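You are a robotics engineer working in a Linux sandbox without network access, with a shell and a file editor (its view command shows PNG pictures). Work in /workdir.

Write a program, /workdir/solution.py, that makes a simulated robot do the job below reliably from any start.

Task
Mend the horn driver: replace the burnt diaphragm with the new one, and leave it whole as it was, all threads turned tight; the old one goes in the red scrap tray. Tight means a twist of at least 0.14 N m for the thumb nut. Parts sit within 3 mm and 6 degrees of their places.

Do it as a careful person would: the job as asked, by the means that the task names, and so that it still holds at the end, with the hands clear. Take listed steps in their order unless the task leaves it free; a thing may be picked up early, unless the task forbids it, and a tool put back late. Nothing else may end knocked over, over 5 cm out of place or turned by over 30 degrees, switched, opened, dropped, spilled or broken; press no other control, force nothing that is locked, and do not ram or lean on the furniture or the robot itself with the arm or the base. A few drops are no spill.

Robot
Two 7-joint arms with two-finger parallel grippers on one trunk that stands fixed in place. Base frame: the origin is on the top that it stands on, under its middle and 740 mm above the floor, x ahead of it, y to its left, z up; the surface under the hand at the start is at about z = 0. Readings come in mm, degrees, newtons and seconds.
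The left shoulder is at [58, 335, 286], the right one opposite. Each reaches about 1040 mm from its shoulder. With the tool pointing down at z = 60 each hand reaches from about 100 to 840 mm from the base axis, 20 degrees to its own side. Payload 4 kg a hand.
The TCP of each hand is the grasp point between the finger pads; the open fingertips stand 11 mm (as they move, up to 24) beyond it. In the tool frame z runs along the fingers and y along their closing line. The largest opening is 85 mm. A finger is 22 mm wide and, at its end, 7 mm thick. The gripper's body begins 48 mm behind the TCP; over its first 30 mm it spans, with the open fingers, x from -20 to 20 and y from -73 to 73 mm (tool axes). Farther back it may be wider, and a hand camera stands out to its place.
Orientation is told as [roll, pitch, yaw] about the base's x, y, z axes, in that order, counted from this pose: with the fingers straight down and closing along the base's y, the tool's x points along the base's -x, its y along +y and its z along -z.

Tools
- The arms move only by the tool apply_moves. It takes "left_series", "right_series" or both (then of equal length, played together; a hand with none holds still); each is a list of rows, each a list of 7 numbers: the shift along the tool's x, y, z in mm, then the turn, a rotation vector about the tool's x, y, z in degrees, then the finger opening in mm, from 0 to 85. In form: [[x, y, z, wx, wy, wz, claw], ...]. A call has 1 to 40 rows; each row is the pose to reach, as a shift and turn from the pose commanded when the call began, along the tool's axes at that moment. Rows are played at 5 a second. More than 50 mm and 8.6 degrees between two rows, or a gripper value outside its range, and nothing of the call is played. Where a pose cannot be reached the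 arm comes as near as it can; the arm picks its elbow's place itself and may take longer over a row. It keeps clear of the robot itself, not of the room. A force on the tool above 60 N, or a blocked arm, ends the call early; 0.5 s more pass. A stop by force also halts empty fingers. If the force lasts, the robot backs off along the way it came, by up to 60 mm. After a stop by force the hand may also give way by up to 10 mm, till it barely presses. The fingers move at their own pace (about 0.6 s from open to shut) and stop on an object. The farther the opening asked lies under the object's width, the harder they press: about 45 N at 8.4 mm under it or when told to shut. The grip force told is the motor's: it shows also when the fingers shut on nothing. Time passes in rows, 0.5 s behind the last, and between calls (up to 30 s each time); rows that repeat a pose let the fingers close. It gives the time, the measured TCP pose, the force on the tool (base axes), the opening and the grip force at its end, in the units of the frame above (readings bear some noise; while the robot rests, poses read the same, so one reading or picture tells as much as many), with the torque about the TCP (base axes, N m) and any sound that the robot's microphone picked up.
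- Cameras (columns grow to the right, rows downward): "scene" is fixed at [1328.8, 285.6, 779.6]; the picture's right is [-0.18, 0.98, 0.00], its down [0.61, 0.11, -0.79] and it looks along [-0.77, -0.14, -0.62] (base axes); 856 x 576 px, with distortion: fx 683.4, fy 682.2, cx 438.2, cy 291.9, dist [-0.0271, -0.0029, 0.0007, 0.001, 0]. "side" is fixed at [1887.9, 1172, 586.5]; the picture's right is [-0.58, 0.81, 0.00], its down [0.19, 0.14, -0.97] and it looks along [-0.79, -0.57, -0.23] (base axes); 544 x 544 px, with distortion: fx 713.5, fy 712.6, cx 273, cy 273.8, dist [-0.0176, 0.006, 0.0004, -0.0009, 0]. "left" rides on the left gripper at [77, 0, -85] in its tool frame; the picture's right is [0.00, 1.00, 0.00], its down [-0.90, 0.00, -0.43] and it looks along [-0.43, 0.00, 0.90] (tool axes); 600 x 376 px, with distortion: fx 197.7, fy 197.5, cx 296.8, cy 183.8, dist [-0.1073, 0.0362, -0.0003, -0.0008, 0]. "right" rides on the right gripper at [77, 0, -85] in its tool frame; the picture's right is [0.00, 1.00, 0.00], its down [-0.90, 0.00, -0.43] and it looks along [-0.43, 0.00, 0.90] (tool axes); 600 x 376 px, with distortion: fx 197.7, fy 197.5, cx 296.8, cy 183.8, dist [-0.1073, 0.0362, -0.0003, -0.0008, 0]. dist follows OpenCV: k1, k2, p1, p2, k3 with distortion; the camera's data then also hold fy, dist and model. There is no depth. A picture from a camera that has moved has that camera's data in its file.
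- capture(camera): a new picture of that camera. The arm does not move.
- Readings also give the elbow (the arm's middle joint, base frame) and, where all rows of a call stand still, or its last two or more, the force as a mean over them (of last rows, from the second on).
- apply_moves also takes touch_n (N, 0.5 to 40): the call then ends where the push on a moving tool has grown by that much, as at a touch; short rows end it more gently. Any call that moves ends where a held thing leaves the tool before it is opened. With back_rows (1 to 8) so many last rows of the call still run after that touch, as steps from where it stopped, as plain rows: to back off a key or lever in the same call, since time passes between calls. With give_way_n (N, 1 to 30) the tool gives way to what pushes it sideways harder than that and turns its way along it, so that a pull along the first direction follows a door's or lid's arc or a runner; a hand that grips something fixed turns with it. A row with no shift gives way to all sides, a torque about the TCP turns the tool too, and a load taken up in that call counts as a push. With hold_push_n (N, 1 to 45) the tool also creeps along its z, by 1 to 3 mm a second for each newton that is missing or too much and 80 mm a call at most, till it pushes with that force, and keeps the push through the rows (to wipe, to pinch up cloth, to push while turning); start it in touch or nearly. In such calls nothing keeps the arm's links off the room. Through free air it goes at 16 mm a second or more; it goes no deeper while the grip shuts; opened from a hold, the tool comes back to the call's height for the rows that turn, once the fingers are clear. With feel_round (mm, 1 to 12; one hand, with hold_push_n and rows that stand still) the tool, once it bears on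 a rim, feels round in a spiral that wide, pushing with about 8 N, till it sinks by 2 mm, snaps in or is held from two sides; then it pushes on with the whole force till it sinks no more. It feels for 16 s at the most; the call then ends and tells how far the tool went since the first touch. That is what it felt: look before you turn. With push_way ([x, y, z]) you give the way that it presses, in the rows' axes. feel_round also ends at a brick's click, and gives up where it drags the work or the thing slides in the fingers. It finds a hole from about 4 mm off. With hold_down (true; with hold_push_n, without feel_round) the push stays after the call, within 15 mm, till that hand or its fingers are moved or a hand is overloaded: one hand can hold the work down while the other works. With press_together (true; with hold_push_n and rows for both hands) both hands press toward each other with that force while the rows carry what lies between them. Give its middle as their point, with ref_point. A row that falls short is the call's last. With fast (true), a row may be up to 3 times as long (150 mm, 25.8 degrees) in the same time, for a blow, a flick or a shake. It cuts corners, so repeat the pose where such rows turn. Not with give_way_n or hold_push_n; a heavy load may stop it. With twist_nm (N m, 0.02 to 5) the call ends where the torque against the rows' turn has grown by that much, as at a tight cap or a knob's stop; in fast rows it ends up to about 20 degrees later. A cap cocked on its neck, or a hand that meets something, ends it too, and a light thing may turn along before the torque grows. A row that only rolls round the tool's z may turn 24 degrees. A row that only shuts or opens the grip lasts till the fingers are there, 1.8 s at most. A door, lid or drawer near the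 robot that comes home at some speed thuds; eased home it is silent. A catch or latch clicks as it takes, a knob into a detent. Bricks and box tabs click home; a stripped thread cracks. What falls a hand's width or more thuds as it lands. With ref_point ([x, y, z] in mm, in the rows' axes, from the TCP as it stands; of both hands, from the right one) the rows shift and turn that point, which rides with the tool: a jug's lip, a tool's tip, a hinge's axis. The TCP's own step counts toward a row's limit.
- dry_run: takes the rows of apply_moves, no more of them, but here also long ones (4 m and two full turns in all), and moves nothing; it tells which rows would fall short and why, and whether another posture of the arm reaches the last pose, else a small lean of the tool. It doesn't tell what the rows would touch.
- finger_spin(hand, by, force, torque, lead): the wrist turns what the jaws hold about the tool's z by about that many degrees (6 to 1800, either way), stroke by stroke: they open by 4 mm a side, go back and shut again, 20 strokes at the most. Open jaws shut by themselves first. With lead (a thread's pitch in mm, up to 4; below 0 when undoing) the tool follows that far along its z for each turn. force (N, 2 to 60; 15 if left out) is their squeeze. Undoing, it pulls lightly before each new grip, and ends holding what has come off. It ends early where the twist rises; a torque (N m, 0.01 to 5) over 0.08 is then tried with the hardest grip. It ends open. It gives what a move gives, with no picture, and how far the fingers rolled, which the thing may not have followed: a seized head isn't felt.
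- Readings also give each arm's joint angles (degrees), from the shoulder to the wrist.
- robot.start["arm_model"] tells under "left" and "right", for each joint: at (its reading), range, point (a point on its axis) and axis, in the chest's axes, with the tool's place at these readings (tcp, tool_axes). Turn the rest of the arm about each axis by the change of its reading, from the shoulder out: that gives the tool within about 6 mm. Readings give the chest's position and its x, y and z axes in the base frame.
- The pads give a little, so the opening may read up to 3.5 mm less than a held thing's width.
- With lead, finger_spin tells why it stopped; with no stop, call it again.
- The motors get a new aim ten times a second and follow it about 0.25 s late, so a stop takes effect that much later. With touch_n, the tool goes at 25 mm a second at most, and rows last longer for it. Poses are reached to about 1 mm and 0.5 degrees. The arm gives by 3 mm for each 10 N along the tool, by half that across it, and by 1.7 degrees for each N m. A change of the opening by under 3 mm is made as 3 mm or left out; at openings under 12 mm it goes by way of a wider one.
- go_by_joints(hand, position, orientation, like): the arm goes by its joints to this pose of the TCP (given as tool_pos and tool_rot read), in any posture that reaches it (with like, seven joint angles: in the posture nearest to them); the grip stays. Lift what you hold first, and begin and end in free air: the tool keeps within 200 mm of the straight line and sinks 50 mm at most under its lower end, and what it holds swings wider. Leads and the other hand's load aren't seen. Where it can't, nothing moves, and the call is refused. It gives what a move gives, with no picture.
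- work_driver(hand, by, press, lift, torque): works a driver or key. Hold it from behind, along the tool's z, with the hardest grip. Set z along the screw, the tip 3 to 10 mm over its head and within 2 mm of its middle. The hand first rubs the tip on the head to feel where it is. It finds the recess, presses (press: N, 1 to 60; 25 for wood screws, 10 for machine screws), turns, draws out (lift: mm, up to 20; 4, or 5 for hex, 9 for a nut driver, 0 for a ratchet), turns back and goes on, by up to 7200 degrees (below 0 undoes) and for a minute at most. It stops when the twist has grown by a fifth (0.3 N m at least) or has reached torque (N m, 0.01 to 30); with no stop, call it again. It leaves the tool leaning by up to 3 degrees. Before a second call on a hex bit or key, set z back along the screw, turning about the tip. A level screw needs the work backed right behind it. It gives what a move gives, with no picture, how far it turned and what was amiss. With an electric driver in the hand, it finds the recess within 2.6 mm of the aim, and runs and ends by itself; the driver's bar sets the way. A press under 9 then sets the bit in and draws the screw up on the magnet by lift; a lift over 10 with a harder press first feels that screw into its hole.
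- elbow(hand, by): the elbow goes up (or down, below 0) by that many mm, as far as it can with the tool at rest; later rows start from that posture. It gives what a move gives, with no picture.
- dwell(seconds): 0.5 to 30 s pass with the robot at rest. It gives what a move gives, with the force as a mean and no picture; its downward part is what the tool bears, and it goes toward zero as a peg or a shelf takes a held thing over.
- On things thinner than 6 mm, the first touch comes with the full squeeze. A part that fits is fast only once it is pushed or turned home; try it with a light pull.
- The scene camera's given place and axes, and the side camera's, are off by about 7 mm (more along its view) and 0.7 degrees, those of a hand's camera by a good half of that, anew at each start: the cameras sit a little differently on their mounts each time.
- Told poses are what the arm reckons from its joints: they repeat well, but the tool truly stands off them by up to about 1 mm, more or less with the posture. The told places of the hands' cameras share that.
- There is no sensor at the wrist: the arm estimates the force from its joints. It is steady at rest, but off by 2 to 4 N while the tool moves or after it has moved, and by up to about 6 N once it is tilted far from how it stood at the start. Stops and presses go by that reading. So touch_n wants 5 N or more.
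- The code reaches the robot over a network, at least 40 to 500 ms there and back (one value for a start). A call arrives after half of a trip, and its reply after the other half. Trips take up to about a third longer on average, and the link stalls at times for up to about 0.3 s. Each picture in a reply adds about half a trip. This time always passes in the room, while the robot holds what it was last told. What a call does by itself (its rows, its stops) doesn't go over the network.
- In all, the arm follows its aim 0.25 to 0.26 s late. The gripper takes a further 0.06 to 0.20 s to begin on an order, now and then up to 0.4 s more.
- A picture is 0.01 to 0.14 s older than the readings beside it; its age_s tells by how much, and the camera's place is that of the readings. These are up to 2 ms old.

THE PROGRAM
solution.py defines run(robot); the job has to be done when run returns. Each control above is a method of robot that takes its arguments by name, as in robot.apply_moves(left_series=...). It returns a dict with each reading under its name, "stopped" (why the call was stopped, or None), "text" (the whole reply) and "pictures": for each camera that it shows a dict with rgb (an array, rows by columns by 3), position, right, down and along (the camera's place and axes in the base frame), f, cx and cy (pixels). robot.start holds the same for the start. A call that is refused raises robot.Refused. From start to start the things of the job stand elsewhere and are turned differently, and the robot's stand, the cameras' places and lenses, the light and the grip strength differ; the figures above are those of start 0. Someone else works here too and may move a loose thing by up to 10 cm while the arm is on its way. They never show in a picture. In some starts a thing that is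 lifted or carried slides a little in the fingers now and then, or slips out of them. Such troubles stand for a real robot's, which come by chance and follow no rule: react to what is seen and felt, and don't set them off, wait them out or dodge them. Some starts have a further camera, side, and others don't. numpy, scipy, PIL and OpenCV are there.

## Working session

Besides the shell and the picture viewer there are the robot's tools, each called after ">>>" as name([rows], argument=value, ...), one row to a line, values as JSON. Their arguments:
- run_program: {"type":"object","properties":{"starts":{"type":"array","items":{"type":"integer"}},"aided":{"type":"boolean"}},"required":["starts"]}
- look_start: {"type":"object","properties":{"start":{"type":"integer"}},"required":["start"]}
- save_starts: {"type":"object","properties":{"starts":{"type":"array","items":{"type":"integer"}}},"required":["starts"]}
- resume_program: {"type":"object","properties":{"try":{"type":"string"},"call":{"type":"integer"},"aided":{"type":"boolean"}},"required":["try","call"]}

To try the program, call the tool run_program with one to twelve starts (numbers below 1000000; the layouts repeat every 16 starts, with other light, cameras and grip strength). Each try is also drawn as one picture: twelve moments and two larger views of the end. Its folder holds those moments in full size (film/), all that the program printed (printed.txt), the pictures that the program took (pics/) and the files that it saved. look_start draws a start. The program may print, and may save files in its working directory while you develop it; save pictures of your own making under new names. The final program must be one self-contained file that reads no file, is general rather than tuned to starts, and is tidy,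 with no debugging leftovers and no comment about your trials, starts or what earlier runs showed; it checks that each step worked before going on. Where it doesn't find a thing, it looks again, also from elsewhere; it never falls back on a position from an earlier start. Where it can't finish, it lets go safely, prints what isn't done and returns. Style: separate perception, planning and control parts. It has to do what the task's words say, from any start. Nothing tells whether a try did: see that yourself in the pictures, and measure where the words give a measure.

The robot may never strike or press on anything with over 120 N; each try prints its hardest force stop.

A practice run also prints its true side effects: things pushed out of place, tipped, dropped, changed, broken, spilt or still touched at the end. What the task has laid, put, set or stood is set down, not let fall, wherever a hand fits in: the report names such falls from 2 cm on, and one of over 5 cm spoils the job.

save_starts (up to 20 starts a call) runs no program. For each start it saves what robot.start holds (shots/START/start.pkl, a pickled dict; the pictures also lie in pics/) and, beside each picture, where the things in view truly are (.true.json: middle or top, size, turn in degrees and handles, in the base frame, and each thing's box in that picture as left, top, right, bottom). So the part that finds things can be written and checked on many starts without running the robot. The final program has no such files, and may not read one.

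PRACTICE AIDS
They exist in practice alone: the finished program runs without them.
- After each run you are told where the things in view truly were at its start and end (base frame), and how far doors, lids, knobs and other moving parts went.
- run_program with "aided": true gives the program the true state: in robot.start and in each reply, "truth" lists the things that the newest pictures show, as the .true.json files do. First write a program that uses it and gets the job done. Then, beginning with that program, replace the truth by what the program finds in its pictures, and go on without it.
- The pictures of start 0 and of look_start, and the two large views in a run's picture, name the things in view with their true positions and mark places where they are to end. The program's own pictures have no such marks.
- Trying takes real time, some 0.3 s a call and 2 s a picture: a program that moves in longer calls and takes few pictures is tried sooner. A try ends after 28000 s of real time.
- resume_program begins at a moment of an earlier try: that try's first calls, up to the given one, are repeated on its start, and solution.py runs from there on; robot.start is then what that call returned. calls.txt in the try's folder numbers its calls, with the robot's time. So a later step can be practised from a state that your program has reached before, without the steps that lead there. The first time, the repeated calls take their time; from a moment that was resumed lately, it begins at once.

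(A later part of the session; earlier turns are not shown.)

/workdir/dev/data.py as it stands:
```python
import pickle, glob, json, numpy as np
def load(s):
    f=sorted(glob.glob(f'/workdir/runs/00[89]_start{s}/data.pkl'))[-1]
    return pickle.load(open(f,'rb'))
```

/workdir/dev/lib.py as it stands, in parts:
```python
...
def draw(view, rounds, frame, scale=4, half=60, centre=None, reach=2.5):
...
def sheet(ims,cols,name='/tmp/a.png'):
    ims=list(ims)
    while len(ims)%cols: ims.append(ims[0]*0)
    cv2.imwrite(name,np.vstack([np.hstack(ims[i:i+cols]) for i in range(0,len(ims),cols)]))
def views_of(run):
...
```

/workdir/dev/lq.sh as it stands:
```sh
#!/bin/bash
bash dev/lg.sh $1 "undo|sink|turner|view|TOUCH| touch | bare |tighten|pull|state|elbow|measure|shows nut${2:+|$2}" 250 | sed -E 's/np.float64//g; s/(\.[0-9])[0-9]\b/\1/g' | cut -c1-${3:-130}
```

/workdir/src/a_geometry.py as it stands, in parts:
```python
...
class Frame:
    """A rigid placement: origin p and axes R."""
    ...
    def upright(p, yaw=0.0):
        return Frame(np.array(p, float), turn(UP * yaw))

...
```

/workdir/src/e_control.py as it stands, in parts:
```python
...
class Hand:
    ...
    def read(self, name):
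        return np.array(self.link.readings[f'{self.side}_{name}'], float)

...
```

>>> run_program(starts=[28,22,23,24,25,32,33,36,43,46], aided=true)

```text
start 28: the program ran to its end; ended at 915 s after 393 calls; force stops 0; side effects: none; picture: runs/022_start28/film.png
truly, at the start (base frame, mm): horn driver middle [220.0, 518.0, 34.0], turned -166.0 degrees; new diaphragm middle [681.0, -272.0, 27.0], turned 1.0 degrees; driver back cover middle [220.0, 518.0, 62.0], turned -166.0 degrees; thumb nut middle [230.0, 477.0, 71.0], turned -166.0 degrees; thumb nut middle [251.0, 547.0, 71.0], turned -166.0 degrees; thumb nut middle [180.0, 530.0, 71.0], turned -166.0 degrees; red scrap tray top [645.0, -148.0, 15.0], turned 149.0 degrees; horn driver leaflet middle [481.0, 141.0, 133.0], turned 8.0 degrees; teal tour t-shirt middle [584.0, 449.0, 41.0], its own corners (two of the hem, then the upper outer ends) [[540.0, 313.0, 2.0], [566.0, 449.0, 1.0], [661.0, 363.0, 3.0], [505.0, 379.0, 1.0]], the middle of its top edge [593.0, 588.0, 9.0], 13% lying open; horn driver work board middle [520.0, -214.0, 10.0], turned 1.0 degrees; scrap tray middle [645.0, -148.0, 24.0], turned 149.0 degrees
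truly, at the end (base frame, mm): horn driver middle [221.0, 518.0, 34.0], turned -167.0 degrees; new diaphragm middle [221.0, 518.0, 59.0], turned -167.0 degrees; driver back cover middle [161.0, 537.0, 47.0], turned -155.0 degrees; thumb nut middle [305.0, 431.0, 14.0], turned -37.0 degrees; thumb nut middle [380.0, 415.0, 14.0], turned -75.0 degrees; thumb nut middle [395.0, 326.0, 14.0], turned -85.0 degrees; burnt diaphragm middle [645.0, -147.0, 23.0], turned 180.0 degrees; red scrap tray top [645.0, -148.0, 15.0], turned 149.0 degrees
the burnt diaphragm slipped out of the fingers; trying again
the new diaphragm slipped out of the fingers; trying again
the cover slipped out of the fingers; trying again
the cover is not where it was; trying again
the cover is nowhere to be seen; trying again
the cover is not where it was; trying again
the cover is nowhere to be seen; trying again
Stopped, as the cover is not where it was. Not done: fit the cover; check the tray.
t 914.8

start 22: the program ran to its end; ended at 636 s after 261 calls; force stops 0; side effects: none; picture: runs/022_start22/film.png
truly, at the start (base frame, mm): horn driver middle [361.0, 171.0, 34.0], turned -178.0 degrees; new diaphragm middle [736.0, -409.0, 27.0], turned -3.0 degrees; driver back cover middle [361.0, 171.0, 62.0], turned -178.0 degrees; thumb nut middle [363.0, 129.0, 71.0], turned -178.0 degrees; thumb nut middle [396.0, 194.0, 71.0], turned -178.0 degrees; thumb nut middle [324.0, 191.0, 71.0], turned -178.0 degrees; red scrap tray top [703.0, -222.0, 15.0], turned 52.0 degrees; horn driver leaflet middle [642.0, -29.0, 133.0], turned 1.0 degrees; teal tour t-shirt middle [684.0, 299.0, 41.0], its own corners (two of the hem, then the upper outer ends) [[640.0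, 163.0, 2.0], [666.0, 299.0, 1.0], [761.0, 213.0, 3.0], [605.0, 229.0, 1.0]], the middle of its top edge [693.0, 438.0, 9.0], 13% lying open
truly, at the end (base frame, mm): horn driver middle [360.0, 171.0, 34.0], turned -177.0 degrees; new diaphragm middle [361.0, 170.0, 59.0], turned -176.0 degrees; driver back cover middle [360.0, 172.0, 62.0], turned -176.0 degrees; thumb nut middle [485.0, 205.0, 14.0], turned 114.0 degrees; thumb nut middle [245.0, 115.0, 14.0], turned -133.0 degrees; thumb nut middle [335.0, -50.0, 14.0], turned 136.0 degrees; burnt diaphragm middle [704.0, -222.0, 23.0], turned -173.0 degrees; red scrap tray top [703.0, -222.0, 15.0], turned 52.0 degrees
the new diaphragm slipped out of the fingers; trying again
The horn driver is mended.
t 635.6

start 23: the program ran to its end; ended at 788 s after 305 calls; force stops 0; side effects: none; picture: runs/022_start23/film.png
truly, at the start (base frame, mm): horn driver middle [364.0, 369.0, 34.0], turned -141.0 degrees; new diaphragm middle [718.0, -222.0, 27.0], turned 7.0 degrees; driver back cover middle [364.0, 369.0, 62.0], turned -141.0 degrees; thumb nut middle [390.0, 337.0, 71.0], turned -141.0 degrees; thumb nut middle [379.0, 409.0, 71.0], turned -141.0 degrees; thumb nut middle [322.0, 363.0, 71.0], turned -141.0 degrees; red scrap tray top [654.0, -52.0, 15.0], turned -77.0 degrees; horn driver leaflet middle [574.0, 147.0, 133.0], turned -4.0 degrees; teal tour t-shirt middle [734.0, 449.0, 41.0], its own corners (two of the hem, then the upper outer ends) [[690.0, 313.0, 2.0], [716.0, 449.0, 1.0], [811.0, 363.0, 3.0], [655.0, 379.0, 1.0]], the middle of its top edge [743.0, 588.0, 9.0], 13% lying open
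truly, at the end (base frame, mm): horn driver middle [363.0, 368.0, 34.0], turned -142.0 degrees; new diaphragm middle [363.0, 367.0, 59.0], turned -142.0 degrees; driver back cover middle [363.0, 367.0, 62.0], turned -143.0 degrees; thumb nut middle [306.0, 549.0, 14.0], turned -63.0 degrees; thumb nut middle [366.0, 505.0, 14.0], turned -13.0 degrees; thumb nut middle [500.0, 369.0, 14.0], turned -15.0 degrees; burnt diaphragm middle [654.0, -52.0, 23.0], turned -122.0 degrees; red scrap tray top [654.0, -52.0, 15.0], turned -77.0 degrees
the cover slipped out of the fingers; trying again
the burnt diaphragm slipped out of the fingers; trying again
the new diaphragm slipped out of the fingers; trying again
The horn driver is mended.
t 788.0

start 24: the program ran to its end; ended at 886 s after 368 calls; force stops 0; side effects: none; picture: runs/022_start24/film.png
truly, at the start (base frame, mm): horn driver middle [437.0, 284.0, 34.0], turned 107.0 degrees; new diaphragm middle [766.0, -359.0, 27.0], turned -7.0 degrees; driver back cover middle [437.0, 284.0, 62.0], turned 107.0 degrees; thumb nut middle [397.0, 271.0, 71.0], turned 107.0 degrees; thumb nut middle [468.0, 255.0, 71.0], turned 107.0 degrees; thumb nut middle [447.0, 325.0, 71.0], turned 107.0 degrees; red scrap tray top [739.0, -197.0, 15.0], turned 73.0 degrees; horn driver leaflet middle [614.0, 64.0, 133.0], turned -4.0 degrees; teal tour t-shirt middle [734.0, 349.0, 41.0], its own corners (two of the hem, then the upper outer ends) [[690.0, 213.0, 2.0], [716.0, 349.0, 1.0], [811.0, 263.0, 3.0], [655.0, 279.0, 1.0]], the middle of its top edge [743.0, 488.0, 9.0], 13% lying open
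truly, at the end (base frame, mm): horn driver middle [437.0, 282.0, 34.0], turned 108.0 degrees; new diaphragm middle [437.0, 281.0, 59.0], turned 108.0 degrees; driver back cover middle [437.0, 283.0, 62.0], turned 107.0 degrees; thumb nut middle [335.0, 354.0, 14.0], turned -104.0 degrees; thumb nut middle [305.0, 69.0, 14.0], turned 176.0 degrees; thumb nut middle [395.0, 415.0, 14.0], turned -115.0 degrees; burnt diaphragm middle [740.0, -197.0, 23.0], turned 74.0 degrees; red scrap tray top [739.0, -197.0, 15.0], turned 73.0 degrees
the thumb nut 1 slipped out of the fingers; trying again
the cover slipped out of the fingers; trying again
the burnt diaphragm slipped out of the fingers; trying again
the new diaphragm slipped out of the fingers; trying again
the new diaphragm does not sink into its seat; trying again
the new diaphragm does not sit in its place; trying again
The horn driver is mended.
t 885.5

start 25: the program ran to its end; ended at 731 s after 284 calls; force stops 0; side effects: none; picture: runs/022_start25/film.png
truly, at the start (base frame, mm): horn driver middle [286.0, 172.0, 34.0], turned -157.0 degrees; new diaphragm middle [680.0, -410.0, 27.0], turned -3.0 degrees; driver back cover middle [286.0, 172.0, 62.0], turned -157.0 degrees; thumb nut middle [302.0, 134.0, 71.0], turned -157.0 degrees; thumb nut middle [311.0, 206.0, 71.0], turned -157.0 degrees; thumb nut middle [244.0, 177.0, 71.0], turned -157.0 degrees; red scrap tray top [715.0, -226.0, 15.0], turned -139.0 degrees; teal tour t-shirt middle [684.0, 299.0, 41.0], its own corners (two of the hem, then the upper outer ends) [[640.0, 163.0, 2.0], [666.0, 299.0, 1.0], [761.0, 213.0, 3.0], [605.0, 229.0, 1.0]], the middle of its top edge [693.0, 438.0, 9.0], 13%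 lying open; horn driver leaflet middle [630.0, 11.0, 133.0], turned 7.0 degrees
truly, at the end (base frame, mm): horn driver middle [286.0, 173.0, 34.0], turned -157.0 degrees; new diaphragm middle [286.0, 173.0, 59.0], turned -157.0 degrees; driver back cover middle [287.0, 173.0, 62.0], turned -156.0 degrees; thumb nut middle [261.0, -66.0, 14.0], turned -46.0 degrees; thumb nut middle [336.0, -51.0, 14.0], turned -15.0 degrees; thumb nut middle [246.0, 294.0, 14.0], turned -47.0 degrees; burnt diaphragm middle [716.0, -226.0, 23.0], turned -153.0 degrees; red scrap tray top [715.0, -226.0, 15.0], turned -139.0 degrees
the cover slipped out of the fingers; trying again
the burnt diaphragm slipped out of the fingers; trying again
the new diaphragm slipped out of the fingers; trying again
The horn driver is mended.
t 731.1

start 32: the program ran to its end; ended at 702 s after 320 calls; force stops 0; side effects: none; picture: runs/022_start32/film.png
truly, at the start (base frame, mm): horn driver middle [362.0, 375.0, 34.0], turned 144.0 degrees; new diaphragm middle [733.0, -318.0, 27.0], turned -1.0 degrees; driver back cover middle [362.0, 375.0, 62.0], turned 144.0 degrees; thumb nut middle [337.0, 341.0, 71.0], turned 144.0 degrees; thumb nut middle [404.0, 370.0, 71.0], turned 144.0 degrees; thumb nut middle [345.0, 413.0, 71.0], turned 144.0 degrees; red scrap tray top [766.0, -183.0, 15.0], turned -2.0 degrees; horn driver leaflet middle [606.0, 76.0, 133.0], turned 4.0 degrees
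truly, at the end (base frame, mm): horn driver middle [362.0, 374.0, 34.0], turned 144.0 degrees; new diaphragm middle [733.0, -318.0, 27.0], turned -1.0 degrees; driver back cover middle [516.0, 280.0, 10.0], turned 120.0 degrees; thumb nut middle [455.0, 459.0, 14.0], turned -104.0 degrees; thumb nut middle [396.0, 250.0, 14.0], turned -82.0 degrees; thumb nut middle [530.0, 400.0, 14.0], turned -89.0 degrees; burnt diaphragm middle [767.0, -183.0, 23.0], turned -164.0 degrees; red scrap tray top [767.0, -183.0, 15.0], turned -2.0 degrees
the cover slipped out of the fingers; trying again
the burnt diaphragm slipped out of the fingers; trying again
the burnt diaphragm slipped out of the fingers; trying again
the burnt diaphragm does not show in the tray; trying again
the burnt diaphragm does not show in the tray; trying again
the burnt diaphragm does not show in the tray; trying again
Stopped, as the burnt diaphragm does not show in the tray. Not done: put the burnt diaphragm in the tray; fit the new diaphragm; fit the cover; check the tray.
t 701.6

start 33: the program ran to its end; ended at 737 s after 287 calls; force stops 0; side effects: none; picture: runs/022_start33/film.png
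truly, at the start (base frame, mm): horn driver middle [294.0, 242.0, 34.0], turned 108.0 degrees; new diaphragm middle [721.0, -423.0, 27.0], turned 4.0 degrees; driver back cover middle [294.0, 242.0, 62.0], turned 108.0 degrees; thumb nut middle [254.0, 230.0, 71.0], turned 108.0 degrees; thumb nut middle [325.0, 214.0, 71.0], turned 108.0 degrees; thumb nut middle [303.0, 284.0, 71.0], turned 108.0 degrees; red scrap tray top [700.0, -285.0, 15.0], turned -179.0 degrees; teal tour t-shirt middle [734.0, 249.0, 41.0], its own corners (two of the hem, then the upper outer ends) [[690.0, 113.0, 2.0], [716.0, 249.0, 1.0], [811.0, 163.0, 3.0], [655.0, 179.0, 1.0]], the middle of its top edge [743.0, 388.0, 9.0], 13% lying open; horn driver leaflet middle [656.0, -33.0, 133.0], turned -2.0 degrees
truly, at the end (base frame, mm): horn driver middle [295.0, 242.0, 34.0], turned 108.0 degrees; new diaphragm middle [295.0, 242.0, 59.0], turned 109.0 degrees; driver back cover middle [294.0, 243.0, 62.0], turned 108.0 degrees; thumb nut middle [350.0, 25.0, 14.0], turned -152.0 degrees; thumb nut middle [261.0, 25.0, 14.0], turned -145.0 degrees; thumb nut middle [215.0, 145.0, 14.0], turned -124.0 degrees; burnt diaphragm middle [701.0, -285.0, 23.0], turned 106.0 degrees; red scrap tray top [700.0, -285.0, 15.0], turned -179.0 degrees
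the cover slipped out of the fingers; trying again
the new diaphragm slipped out of the fingers; trying again
the new diaphragm does not sit in its place; trying again
The horn driver is mended.
t 737.0

start 36: the program crashed; ended at 237 s after 77 calls; force stops 0; side effects: none; picture: runs/022_start36/film.png
truly, at the start (base frame, mm): horn driver middle [243.0, 252.0, 34.0], turned -178.0 degrees; new diaphragm middle [718.0, -367.0, 27.0], turned 0.0 degrees; driver back cover middle [243.0, 252.0, 62.0], turned -178.0 degrees; thumb nut middle [245.0, 210.0, 71.0], turned -178.0 degrees; thumb nut middle [279.0, 275.0, 71.0], turned -178.0 degrees; thumb nut middle [206.0, 272.0, 71.0], turned -178.0 degrees; red scrap tray top [838.0, -258.0, 15.0], turned 0.0 degrees; horn driver leaflet middle [642.0, 18.0, 133.0], turned -9.0 degrees; teal tour t-shirt middle [734.0, 349.0, 41.0], its own corners (two of the hem, then the upper outer ends) [[690.0, 213.0, 2.0], [716.0, 349.0, 1.0], [811.0, 263.0, 3.0], [655.0, 279.0, 1.0]], the middle of its top edge [743.0, 488.0, 9.0], 13% lying open
truly, at the end (base frame, mm): horn driver middle [243.0, 252.0, 34.0], turned -178.0 degrees; new diaphragm middle [718.0, -367.0, 27.0], turned 0.0 degrees; driver back cover middle [243.0, 252.0, 62.0], turned -178.0 degrees; thumb nut middle [245.0, 210.0, 71.0], turned -178.0 degrees; thumb nut middle [300.0, -201.0, 26.0], turned -120.0 degrees; thumb nut middle [206.0, 272.0, 71.0], turned -178.0 degrees; red scrap tray top [838.0, -258.0, 15.0], turned 0.0 degrees; horn driver leaflet middle [642.0, 18.0, 133.0], turned -9.0 degrees; teal tour t-shirt middle [734.0, 349.0, 41.0], its own corners (two of the hem, then the upper outer ends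) [[690.0, 213.0, 2.0], [716.0, 349.0, 1.0], [811.0, 263.0, 3.0], [655.0, 279.0, 1.0]], the middle of its top edge [743.0, 488.0, 9.0], 13% lying open
the right hand fell short of [436. 220. 110.]; trying again
t 236.1
Traceback (most recent call last):
  File "solution.py", line 2227, in run
    _run2(robot)
    ~~~~~^^^^^^^
  File "solution.py", line 2180, in run
    try: _run(robot)
         ~~~~^^^^^^^
  File "solution.py", line 2131, in run
    repair.attempt(*steps[0][1:])
    ~~~~~~~~~~~~~~^^^^^^^^^^^^^^^
  File "solution.py", line 2210, in _saving_attempt
    return _attempt(self, step, part)
  File "solution.py", line 2100, in attempt
    return step(part)
  File "solution.py", line 2039, in take_off
    self.handling.fetch(part, Goal(hand, driver.frame.p))
    ~~~~~~~~~~~~~~~~~~~^^^^^^^^^^^^^^^^^^^^^^^^^^^^^^^^^^
  File "solution.py", line 1859, in fetch
    self.put_aside(hand, goal)
    ~~~~~~~~~~~~~~^^^^^^^^^^^^
  File "solution.py", line 1881, in put_aside
    self.set_down(hand, stops)
    ~~~~~~~~~~~~~^^^^^^^^^^^^^
  File "solution.py", line 1885, in set_down
    part, pose = hand.load, self.planner.put_pose(hand, targets)
                            ~~~~~~~~~~~~~~~~~~~~~^^^^^^^^^^^^^^^
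  File "solution.py", line 1081, in put_pose
    poses = hand.reach.poses(targets, squared(part.kind, hand.hold.inverse()))
                                              ^^^^^^^^^
AttributeError: 'NoneType' object has no attribute 'kind'

start 43: the program ran to its end; ended at 937 s after 355 calls; force stops 0; side effects: w dome old was dropped, not set down; picture: runs/022_start43/film.png
truly, at the start (base frame, mm): horn driver middle [497.0, 366.0, 34.0], turned -169.0 degrees; new diaphragm middle [803.0, -250.0, 27.0], turned -1.0 degrees; driver back cover middle [497.0, 366.0, 62.0], turned -169.0 degrees; thumb nut middle [505.0, 325.0, 71.0], turned -169.0 degrees; thumb nut middle [529.0, 393.0, 71.0], turned -169.0 degrees; thumb nut middle [457.0, 380.0, 71.0], turned -169.0 degrees; red scrap tray top [737.0, -83.0, 15.0], turned -77.0 degrees; horn driver leaflet middle [586.0, 129.0, 133.0], turned 5.0 degrees; horn driver work board middle [644.0, -188.0, 10.0], turned -1.0 degrees; teal tour t-shirt middle [734.0, 449.0, 41.0], its own corners (two of the hem, then the upper outer ends) [[690.0, 313.0, 2.0], [716.0, 449.0, 1.0], [811.0, 363.0, 3.0], [655.0, 379.0, 1.0]], the middle of its top edge [743.0, 588.0, 9.0], 13% lying open
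truly, at the end (base frame, mm): horn driver middle [497.0, 365.0, 34.0], turned -168.0 degrees; new diaphragm middle [803.0, -250.0, 27.0], turned -1.0 degrees; driver back cover middle [365.0, 475.0, 10.0], turned 180.0 degrees; thumb nut middle [469.0, 567.0, 14.0], turned -53.0 degrees; thumb nut middle [515.0, 490.0, 14.0], turned -36.0 degrees; thumb nut middle [560.0, 550.0, 14.0], turned -74.0 degrees; burnt diaphragm middle [501.0, -4.0, 7.0], turned 178.0 degrees; red scrap tray top [737.0, -83.0, 15.0], turned -77.0 degrees
the burnt diaphragm slipped out of the fingers; trying again
the burnt diaphragm is nowhere to be seen; trying again
the burnt diaphragm is nowhere to be seen; trying again
the burnt diaphragm is nowhere to be seen; trying again
the burnt diaphragm is nowhere to be seen; trying again
Stopped, as the burnt diaphragm is nowhere to be seen. Not done: put the burnt diaphragm in the tray; fit the new diaphragm; fit the cover; check the tray.
t 937.4

start 46: the program ran to its end; ended at 769 s after 326 calls; force stops 0; side effects: none; picture: runs/022_start46/film.png
truly, at the start (base frame, mm): horn driver middle [463.0, 270.0, 34.0], turned -127.0 degrees; new diaphragm middle [798.0, -512.0, 27.0], turned -3.0 degrees; driver back cover middle [463.0, 270.0, 62.0], turned -127.0 degrees; thumb nut middle [496.0, 245.0, 71.0], turned -127.0 degrees; thumb nut middle [468.0, 312.0, 71.0], turned -127.0 degrees; thumb nut middle [424.0, 254.0, 71.0], turned -127.0 degrees; red scrap tray top [706.0, -334.0, 15.0], turned -78.0 degrees; horn driver leaflet middle [627.0, -60.0, 133.0], turned -3.0 degrees; teal tour t-shirt middle [684.0, 199.0, 41.0], its own corners (two of the hem, then the upper outer ends) [[640.0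, 63.0, 2.0], [666.0, 199.0, 1.0], [761.0, 113.0, 3.0], [605.0, 129.0, 1.0]], the middle of its top edge [693.0, 338.0, 9.0], 13% lying open; scrap tray middle [706.0, -334.0, 24.0], turned -78.0 degrees
truly, at the end (base frame, mm): horn driver middle [463.0, 269.0, 34.0], turned -127.0 degrees; driver back cover middle [464.0, 269.0, 62.0], turned -128.0 degrees; thumb nut middle [455.0, 145.0, 14.0], turned -75.0 degrees; thumb nut middle [335.0, 250.0, 14.0], turned -42.0 degrees; thumb nut middle [350.0, 325.0, 14.0], turned 25.0 degrees; burnt diaphragm middle [707.0, -334.0, 23.0], turned -138.0 degrees; red scrap tray top [706.0, -334.0, 15.0], turned -78.0 degrees
the cover slipped out of the fingers; trying again
the burnt diaphragm slipped out of the fingers; trying again
the new diaphragm slipped out of the fingers; trying again
The horn driver is mended.
t 768.4
```

```bash
cd /workdir; grep -h " state " runs/022_start28/log.txt | tail -3; grep -v -E "undo|sink" runs/022_start36/log.txt | sed -n '/pull/,$p' | head -30 | cut -c1-330
```

```text
  458.0    state 5.0 call 169.0 rss 386.0 82408
  551.9    state 6.0 call 217.0 rss 386.0 88369
  655.8    state 7.0 call 268.0 rss 386.0 89600
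  192.8 pull stopped in row 5 (right hand): the force on the tool changed by as much as was asked; the commanded pose now lies on the row's line, as far along as the tool got 0.0 [2.2, -0.2, -0.1]
  205.5 pull None 5.5 [-1.5, -0.6, -2.6]
  210.8 elbow [174.9, -11.58, 535.69] [235.0, -23.1, 514.9]
  213.9 TROUBLE the right hand fell short of [436. 220. 110.]
  220.8    #73 apply_moves stopped in row 18 (right hand): the held thing left the tool; the commanded pose is now the measured one heard: thud | stopped in row 18 (right hand): the held thing left the tool; the commanded pose is now the measured one
  227.3 straighten [260.0, -676.4, 379.6, -239.8, 0.27, -0.07] [-57.3, 11.8, 3.9, 79.8, -1.0, 88.7, 1.4]
  236.1    #77 view 19 right [438.0, 218.0, 106.0, -0.0] j3 -51.0 horn driv [243, 252, 34] -178; new diaph [718, -367, 27] 0; driver ba [243, 252, 62] -178; thumb nut [245, 210, 71] -178; thumb nut [300, -201, 26] -120; thumb nut [206, 272, 71] -178; red scrap [838, -258, 15] 0
  236.1 bare [380.0, 220.0, 0.0] 0.0
  236.1 Traceback (most recent call last):
  File "solution.py", line 2180, in run
    try: _run(robot)
         ~~~~^^^^^^^
  File "solution.py", line 2131, in run
    repair.attempt(*steps[0][1:])
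    ~~~~~~~~~~~~~~^^^^^^^^^^^^^^^
  File "solution.py", line 2210, in _saving_attempt
    return _attempt(self, step, part)
  File "solution.py", line 2100, in attempt
    return step(part)
  File "solution.py", line 2039, in take_off
    self.handling.fetch(part, Goal(hand, driver.frame.p))
    ~~~~~~~~~~~~~~~~~~~^^^^^^^^^^^^^^^^^^^^^^^^^^^^^^^^^^
  File "solution.py", line 1859, in fetch
    self.put_aside(hand, goal)
    ~~~~~~~~~~~~~~^^^^^^^^^^^^
  File "solution.py", line 1881, in put_aside
    self.set_down(hand, stops)
    ~~~~~~~~~~~~~^^^^^^^^^^^^^
  File "solution.py", line 1885, in set_down
    part, pose = hand.load, self.planner.put_pose(hand, targets)
```

```bash
cd /workdir && sed -n 12,40p dev/lib.py; for s in 32 43 28; do echo == $s; grep -E "DROP|TROUBLE|search|unmeasured|disc |spot|shine| view " runs/022_start$s/log.txt | sed -E 's/ horn driv.*//; s/np.float64//g' | awk '/DROP/{n++} n>=1' | cut -c1-140 > /tmp/l$s.txt; done; grep -n "" /tmp/l32.txt | sed -n '/burnt diaphragm slipped/,$p' | grep -v "view" | head -32
```

```text
def draw(view, rounds, frame, scale=4, half=60, centre=None, reach=2.5):
    c=view.project(frame([0,0,10]) if centre is None else centre).astype(int)
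    im=cv2.resize(np.uint8(view.rgb)[...,::-1],None,fx=scale,fy=scale,interpolation=cv2.INTER_CUBIC)
    for one,pts,t,o in outline(rounds,frame.inverse()(view.eye.p)):
        if len(pts):
          for p,s in zip(view.project(frame(pts)),view.shows(frame(pts))):
            if s: cv2.circle(im,tuple(np.int32((p+.5)*scale)),1,(0,255,0),-1)
    im=cv2.copyMakeBorder(im,*[half*scale]*4,cv2.BORDER_CONSTANT)
    c=np.clip(c,0,[599,375])
    return im[c[1]*scale:(c[1]+2*half)*scale,c[0]*scale:(c[0]+2*half)*scale]
def sheet(ims,cols,name='/tmp/a.png'):
    ims=list(ims)
    while len(ims)%cols: ims.append(ims[0]*0)
    cv2.imwrite(name,np.vstack([np.hstack(ims[i:i+cols]) for i in range(0,len(ims),cols)]))
def views_of(run):
    out=[]
    for d in pickle.load(open(f'/workdir/runs/{run}/views.pkl','rb')):
        pic=dict(d['pic']); pic['rgb']=cv2.imdecode(pic['rgb'],1); tool=Frame(d['p'],d['R'])
        cam=Camera(pic,tool); cam.mount=Frame(*d['mount']); cam.wood=d['wood']; cam.calibrated=d['calibrated']
        v=View(pic,cam,tool,d['opening']); v.d=d; v.side=d['side']; v.hold=d['hold'] and Frame(*d['hold']); v.load=d['load']; out.append(v)
    for v in out:
        if v.camera.wood is None: v.camera.wood=next((w.camera.wood for w in out if w.side==v.side and w.camera.wood is not None),None)
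    return out
== 32
== 43
== 28
14:  490.3 TROUBLE the burnt diaphragm slipped out of the fingers
16:  496.9 search burnt diaphragm [0.29, 0.04, 0.05] [[360.0, 235.0], [300.0, -90.0], [370.0, 380.0]]
18:  501.3 search burnt diaphragm [0.29, 0.0, 0.05] [[360.0, 235.0], [-100.0, -800.0], [370.0, 380.0]]
20:  508.2 search burnt diaphragm [0.3, 0.0, 0.05] [[360.0, 235.0], [-100.0, -800.0], [345.0, 325.0]]
26:  530.6 unmeasured diaphragm [733.42, -312.38, 20.0] 0.16 None
28:  538.3 spot burnt diaphragm [360.5, 232.5, -1.0] 0.29
30:  540.1 disc diaphragm 0.0 [360.63, 233.01, 0.52] 131.69 0.86 None 0.71
31:  540.1 shine 26.19 29.27
32:  551.0 TROUBLE the burnt diaphragm slipped out of the fingers
34:  556.1 search burnt diaphragm [0.33, 0.06, 0.0] [[255.0, 80.0], [240.0, -125.0], [-100.0, -800.0]]
36:  560.5 search burnt diaphragm [0.33, 0.05, 0.0] [[255.0, 80.0], [225.0, -110.0], [-100.0, -800.0]]
38:  563.1 spot burnt diaphragm [255.5, 82.5, -1.0] 0.36
40:  564.9 disc diaphragm 0.0 [255.99, 82.72, 0.31] 128.97 0.74 None 0.8
41:  564.9 shine 45.09 45.26
44:  590.4 unmeasured diaphragm [765.27, -183.02, 15.0] 0.96 None
45:  590.4 TROUBLE the burnt diaphragm does not show in the tray
47:  594.6 search burnt diaphragm [0.89, 0.93, 0.0] [[765.0, -185.0], [765.0, -185.0], [-100.0, -800.0]]
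49:  598.4 search burnt diaphragm [0.86, 0.92, 0.0] [[765.0, -185.0], [765.0, -185.0], [-100.0, -800.0]]
51:  600.8 spot burnt diaphragm [766.5, -183.5, 14.0] 0.92
53:  602.6 disc diaphragm 15.0 [765.83, -182.64, 16.64] 86.65 0.13 None 0.74
54:  602.6 shine 46.1 48.42
57:  625.0 unmeasured diaphragm [766.35, -183.95, 15.0] 0.96 None
58:  625.0 TROUBLE the burnt diaphragm does not show in the tray
60:  629.4 search burnt diaphragm [0.88, 0.92, 0.0] [[765.0, -185.0], [765.0, -185.0], [-100.0, -800.0]]
62:  633.3 search burnt diaphragm [0.88, 0.91, 0.0] [[765.0, -185.0], [765.0, -185.0], [-100.0, -800.0]]
64:  635.8 spot burnt diaphragm [766.5, -183.5, 14.0] 0.93
66:  637.6 disc diaphragm 15.0 [765.98, -183.5, 16.07] 88.39 1.6 None 0.75
67:  637.6 shine 44.53 47.47
70:  659.1 unmeasured diaphragm [766.46, -183.52, 15.0] 0.97 None
71:  659.1 TROUBLE the burnt diaphragm does not show in the tray
73:  663.4 search burnt diaphragm [0.9, 0.9, 0.0] [[765.0, -185.0], [765.0, -185.0], [-100.0, -800.0]]
75:  667.2 search burnt diaphragm [0.89, 0.9, 0.0] [[765.0, -185.0], [765.0, -185.0], [-100.0, -800.0]]
```

```bash
cd /workdir && grep -E "DROP" /tmp/l32.txt /tmp/l43.txt /tmp/l28.txt | cut -c1-120; grep -E "view" /tmp/l32.txt | sed -n '4,16p' | cut -c1-70 | tr '\n' ';' | sed -E 's/ +/ /g'; echo; grep -v DROP /tmp/l43.txt | head -24 | cut -c1-110; echo; sed -n '/cover slipped/,$p' /tmp/l28.txt | head -30 | cut -c1-110
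```

```text
/tmp/l32.txt:  438.2 DROP cover F[370.05, 354.37, 106.6] yaw 16.5 tilt 0.1
/tmp/l32.txt:  487.3 DROP burnt diaphragm F[352.9, 335.76, 82.0] yaw 141.4 tilt 0.4
/tmp/l43.txt:  542.7 DROP burnt diaphragm F[496.43, -33.9, 108.5] yaw -174.7 tilt 0.1
/tmp/l28.txt:  476.6 DROP burnt diaphragm F[304.57, 325.44, 30.91] yaw -180.0 tilt 0.2
/tmp/l28.txt:  577.4 DROP new diaphragm F[244.93, 266.05, 80.93] yaw 0.1 tilt 0.2
/tmp/l28.txt:  673.5 DROP cover F[159.72, 535.51, 108.35] yaw -46.9 tilt 0.1
 455.6 #175 view 27 left [371.0, 353.0, 119.0, -66.0] j3 16.0; 466.6 #181 view 28 left [425.0, 226.0, 109.0, -126.0] j3 -0.0; 478.2 #188 view 29 left [380.0, 333.0, 120.0, -66.0] j3 20.0; 496.9 #199 view 30 left [283.0, 305.0, 200.0, -186.0] j3 10.0; 501.3 #201 view 31 left [347.0, 240.0, 230.0, -86.0] j3 4.0; 508.2 #203 view 32 left [359.0, 357.0, 230.0, -286.0] j3 2.0; 518.5 #206 view 33 right [737.0, -275.0, 180.0, -279.0] j3 21.0; 520.6 #208 view 34 right [739.0, -276.0, 85.0, -279.0] j3 21.0; 524.7 #210 view 35 right [686.0, -319.0, 85.0, -179.0] j3 -1.0; 528.7 #212 view 36 right [743.0, -364.0, 84.0, -79.0] j3 -21.0; 530.6 #214 view 37 right [734.0, -316.0, 86.0, -79.0] j3 -20.0; 538.3 #216 view 38 right [318.0, 210.0, 86.0, -149.0] j3 -5.0; 540.1 #218 view 39 right [361.0, 232.0, 60.0, -149.0] j3 -4.0;
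  545.8 TROUBLE the burnt diaphragm slipped out of the fingers
  552.0    #214 view 37 right [484.0, -64.0, 200.0, -148.0] j3 -75.0
  552.0 search burnt diaphragm [0.28, 0.21, 0.0] [[505.0, -5.0], [660.0, -70.0], [-100.0, -800.0]]
  556.5    #216 view 38 right [574.0, -75.0, 230.0, -48.0] j3 -89.0
  556.5 search burnt diaphragm [0.25, 0.21, 0.0] [[500.0, -5.0], [660.0, -70.0], [-100.0, -800.0]]
  563.5    #218 view 39 right [512.0, 24.0, 230.0, -248.0] j3 -54.0
  563.5 search burnt diaphragm [0.25, 0.21, 0.0] [[500.0, -5.0], [660.0, -70.0], [-100.0, -800.0]]
  571.6    #220 view 40 right [331.0, -60.0, 379.0, -10.0] j3 -102.0
  571.6 search burnt diaphragm [0.27, 0.21, 0.0] [[500.0, -5.0], [660.0, -70.0], [-100.0, -800.0]]
  586.4    #224 view 41 right [541.0, -81.0, 379.0, -90.0] j3 -68.0
  586.4 search burnt diaphragm [0.27, 0.21, 0.0] [[500.0, -5.0], [660.0, -70.0], [-100.0, -800.0]]
  589.5    #226 view 42 right [581.0, -330.0, 380.0, -90.0] j3 -73.0
  589.5 search burnt diaphragm [0.27, 0.21, 0.0] [[500.0, -5.0], [660.0, -70.0], [-100.0, -800.0]]
  596.0    #228 view 43 right [620.0, -329.0, 380.0, -270.0] j3 -36.0
  596.0 search burnt diaphragm [0.27, 0.21, 0.0] [[500.0, -5.0], [660.0, -70.0], [-100.0, -800.0]]
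  600.4    #230 view 44 right [350.0, -421.0, 380.0, -180.0] j3 -94.0
  600.4 search burnt diaphragm [0.28, 0.23, 0.0] [[500.0, -5.0], [505.0, -30.0], [-100.0, -800.0]]
  608.8    #234 view 45 left [300.0, 620.0, 380.0, -90.0] j3 39.0
  608.8 search burnt diaphragm [0.28, 0.23, 0.03] [[500.0, -5.0], [505.0, -30.0], [490.0, 415.0]]
  613.1    #236 view 46 left [440.0, 379.0, 380.0, -180.0] j3 14.0
  613.1 search burnt diaphragm [0.28, 0.23, 0.03] [[500.0, -5.0], [505.0, -30.0], [510.0, 365.0]]
  617.2    #238 view 47 left [560.0, 170.0, 380.0, -270.0] j3 -5.0
  617.2 search burnt diaphragm [0.28, 0.23, 0.04] [[500.0, -5.0], [505.0, -30.0], [525.0, 325.0]]
  620.3    #240 view 48 left [300.0, 130.0, 380.0, -300.0] j3 -17.0

  676.8 TROUBLE the cover slipped out of the fingers
  682.8    #285 view 53 left [156.0, 478.0, 200.0, -124.0] j3 -19.0
  682.8 search cover [0.65, 0.0, 0.49] [[170.0, 530.0], [-100.0, -800.0], [190.0, 530.0]]
  687.2    #287 view 54 left [246.0, 504.0, 230.0, -23.0] j3 -37.0
  687.2 search cover [0.65, 0.0, 0.49] [[170.0, 530.0], [-100.0, -800.0], [190.0, 530.0]]
  691.5    #289 view 55 left [146.0, 486.0, 154.0, -119.0] j3 -18.0
  691.5 spot cover [171.4, 527.4, 0.0] 0.7
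  693.4    #291 view 56 left [172.0, 527.0, 127.0, -119.0] j3 -19.0
  693.4 disc cover 0.0 [170.72, 522.0, -10.26] -98.85 21.42 -96.44 0.18
  693.4 disc cover 12.0 [168.59, 526.35, 7.84] 1.09 6.04 -1.44 0.13
  693.4 disc cover 20.0 [166.77, 530.27, 16.94] 4.22 19.64 -5.44 0.12
  693.4 disc cover 35.0 [166.57, 533.88, 41.34] 4.74 8.0 -1.44 0.14
  693.4 disc cover 52.0 [160.04, 537.31, 52.01] -93.05 8.43 None 0.13
  693.4 disc cover 65.0 [159.38, 538.39, 53.05] -41.85 12.96 None 0.15
  698.2    #293 view 57 left [206.0, 493.0, 119.0, -45.0] j3 -6.0
  698.2 spot cover [182.8, 526.8, 0.0] 0.73
  700.1    #295 view 58 left [183.0, 526.0, 127.0, -58.0] j3 -18.0
  700.1 disc cover 0.0 [181.33, 530.3, 16.7] -48.53 21.15 None 0.2
  700.1 disc cover 12.0 [181.24, 531.81, 18.13] -50.87 23.82 None 0.21
  700.1 disc cover 20.0 [180.58, 532.63, 38.84] -49.08 29.64 None 0.28
  700.1 disc cover 35.0 [173.15, 534.24, 45.36] -48.28 22.34 None 0.24
  700.1 disc cover 52.0 [159.18, 537.62, 49.81] -37.02 25.83 None 0.24
  700.1 disc cover 65.0 [157.97, 538.22, 52.36] -49.72 13.58 None 0.3
  705.8    #297 view 59 left [132.0, 566.0, 94.0, -179.0] j3 -39.0
  705.8 spot cover [168.2, 526.2, 0.0] 0.47
  705.8 spot cover [166.6, 526.6, 0.0] 0.47
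  707.7    #299 view 60 left [167.0, 527.0, 126.0, -179.0] j3 -50.0
  707.7 disc cover 0.0 [168.78, 524.01, 2.85] -9.82 10.29 -10.44 0.18
  707.7 disc cover 12.0 [173.04, 515.0, 20.8] -45.88 13.3 None 0.15
  707.7 disc cover 20.0 [176.17, 523.48, 30.89] -101.11 19.27 -106.44 0.22
```

```bash
cd /workdir && cat > /tmp/v.py <<'EOF'
exec(open('/workdir/dev/lib.py').read())
def crop(v, p, half=50, scale=3):
    return draw(v, (), Frame.upright(p), scale, half)
a = views_of('022_start32'); b = views_of('022_start43'); c = views_of('022_start28')
ims = [crop(a[38], [360,233,0]), crop(a[39], [360,233,0]), crop(a[-1], [766,-183,15]), crop(b[37], [501,-4,0]),
       crop(c[53], [161,537,30]), crop(c[55], [161,537,30],75,2), crop(c[58], [161,537,30],150,1), crop(c[60], [161,537,30],150,1)]
sheet(ims, 4)
EOF
python3 /tmp/v.py
```

```text
(no output)
```

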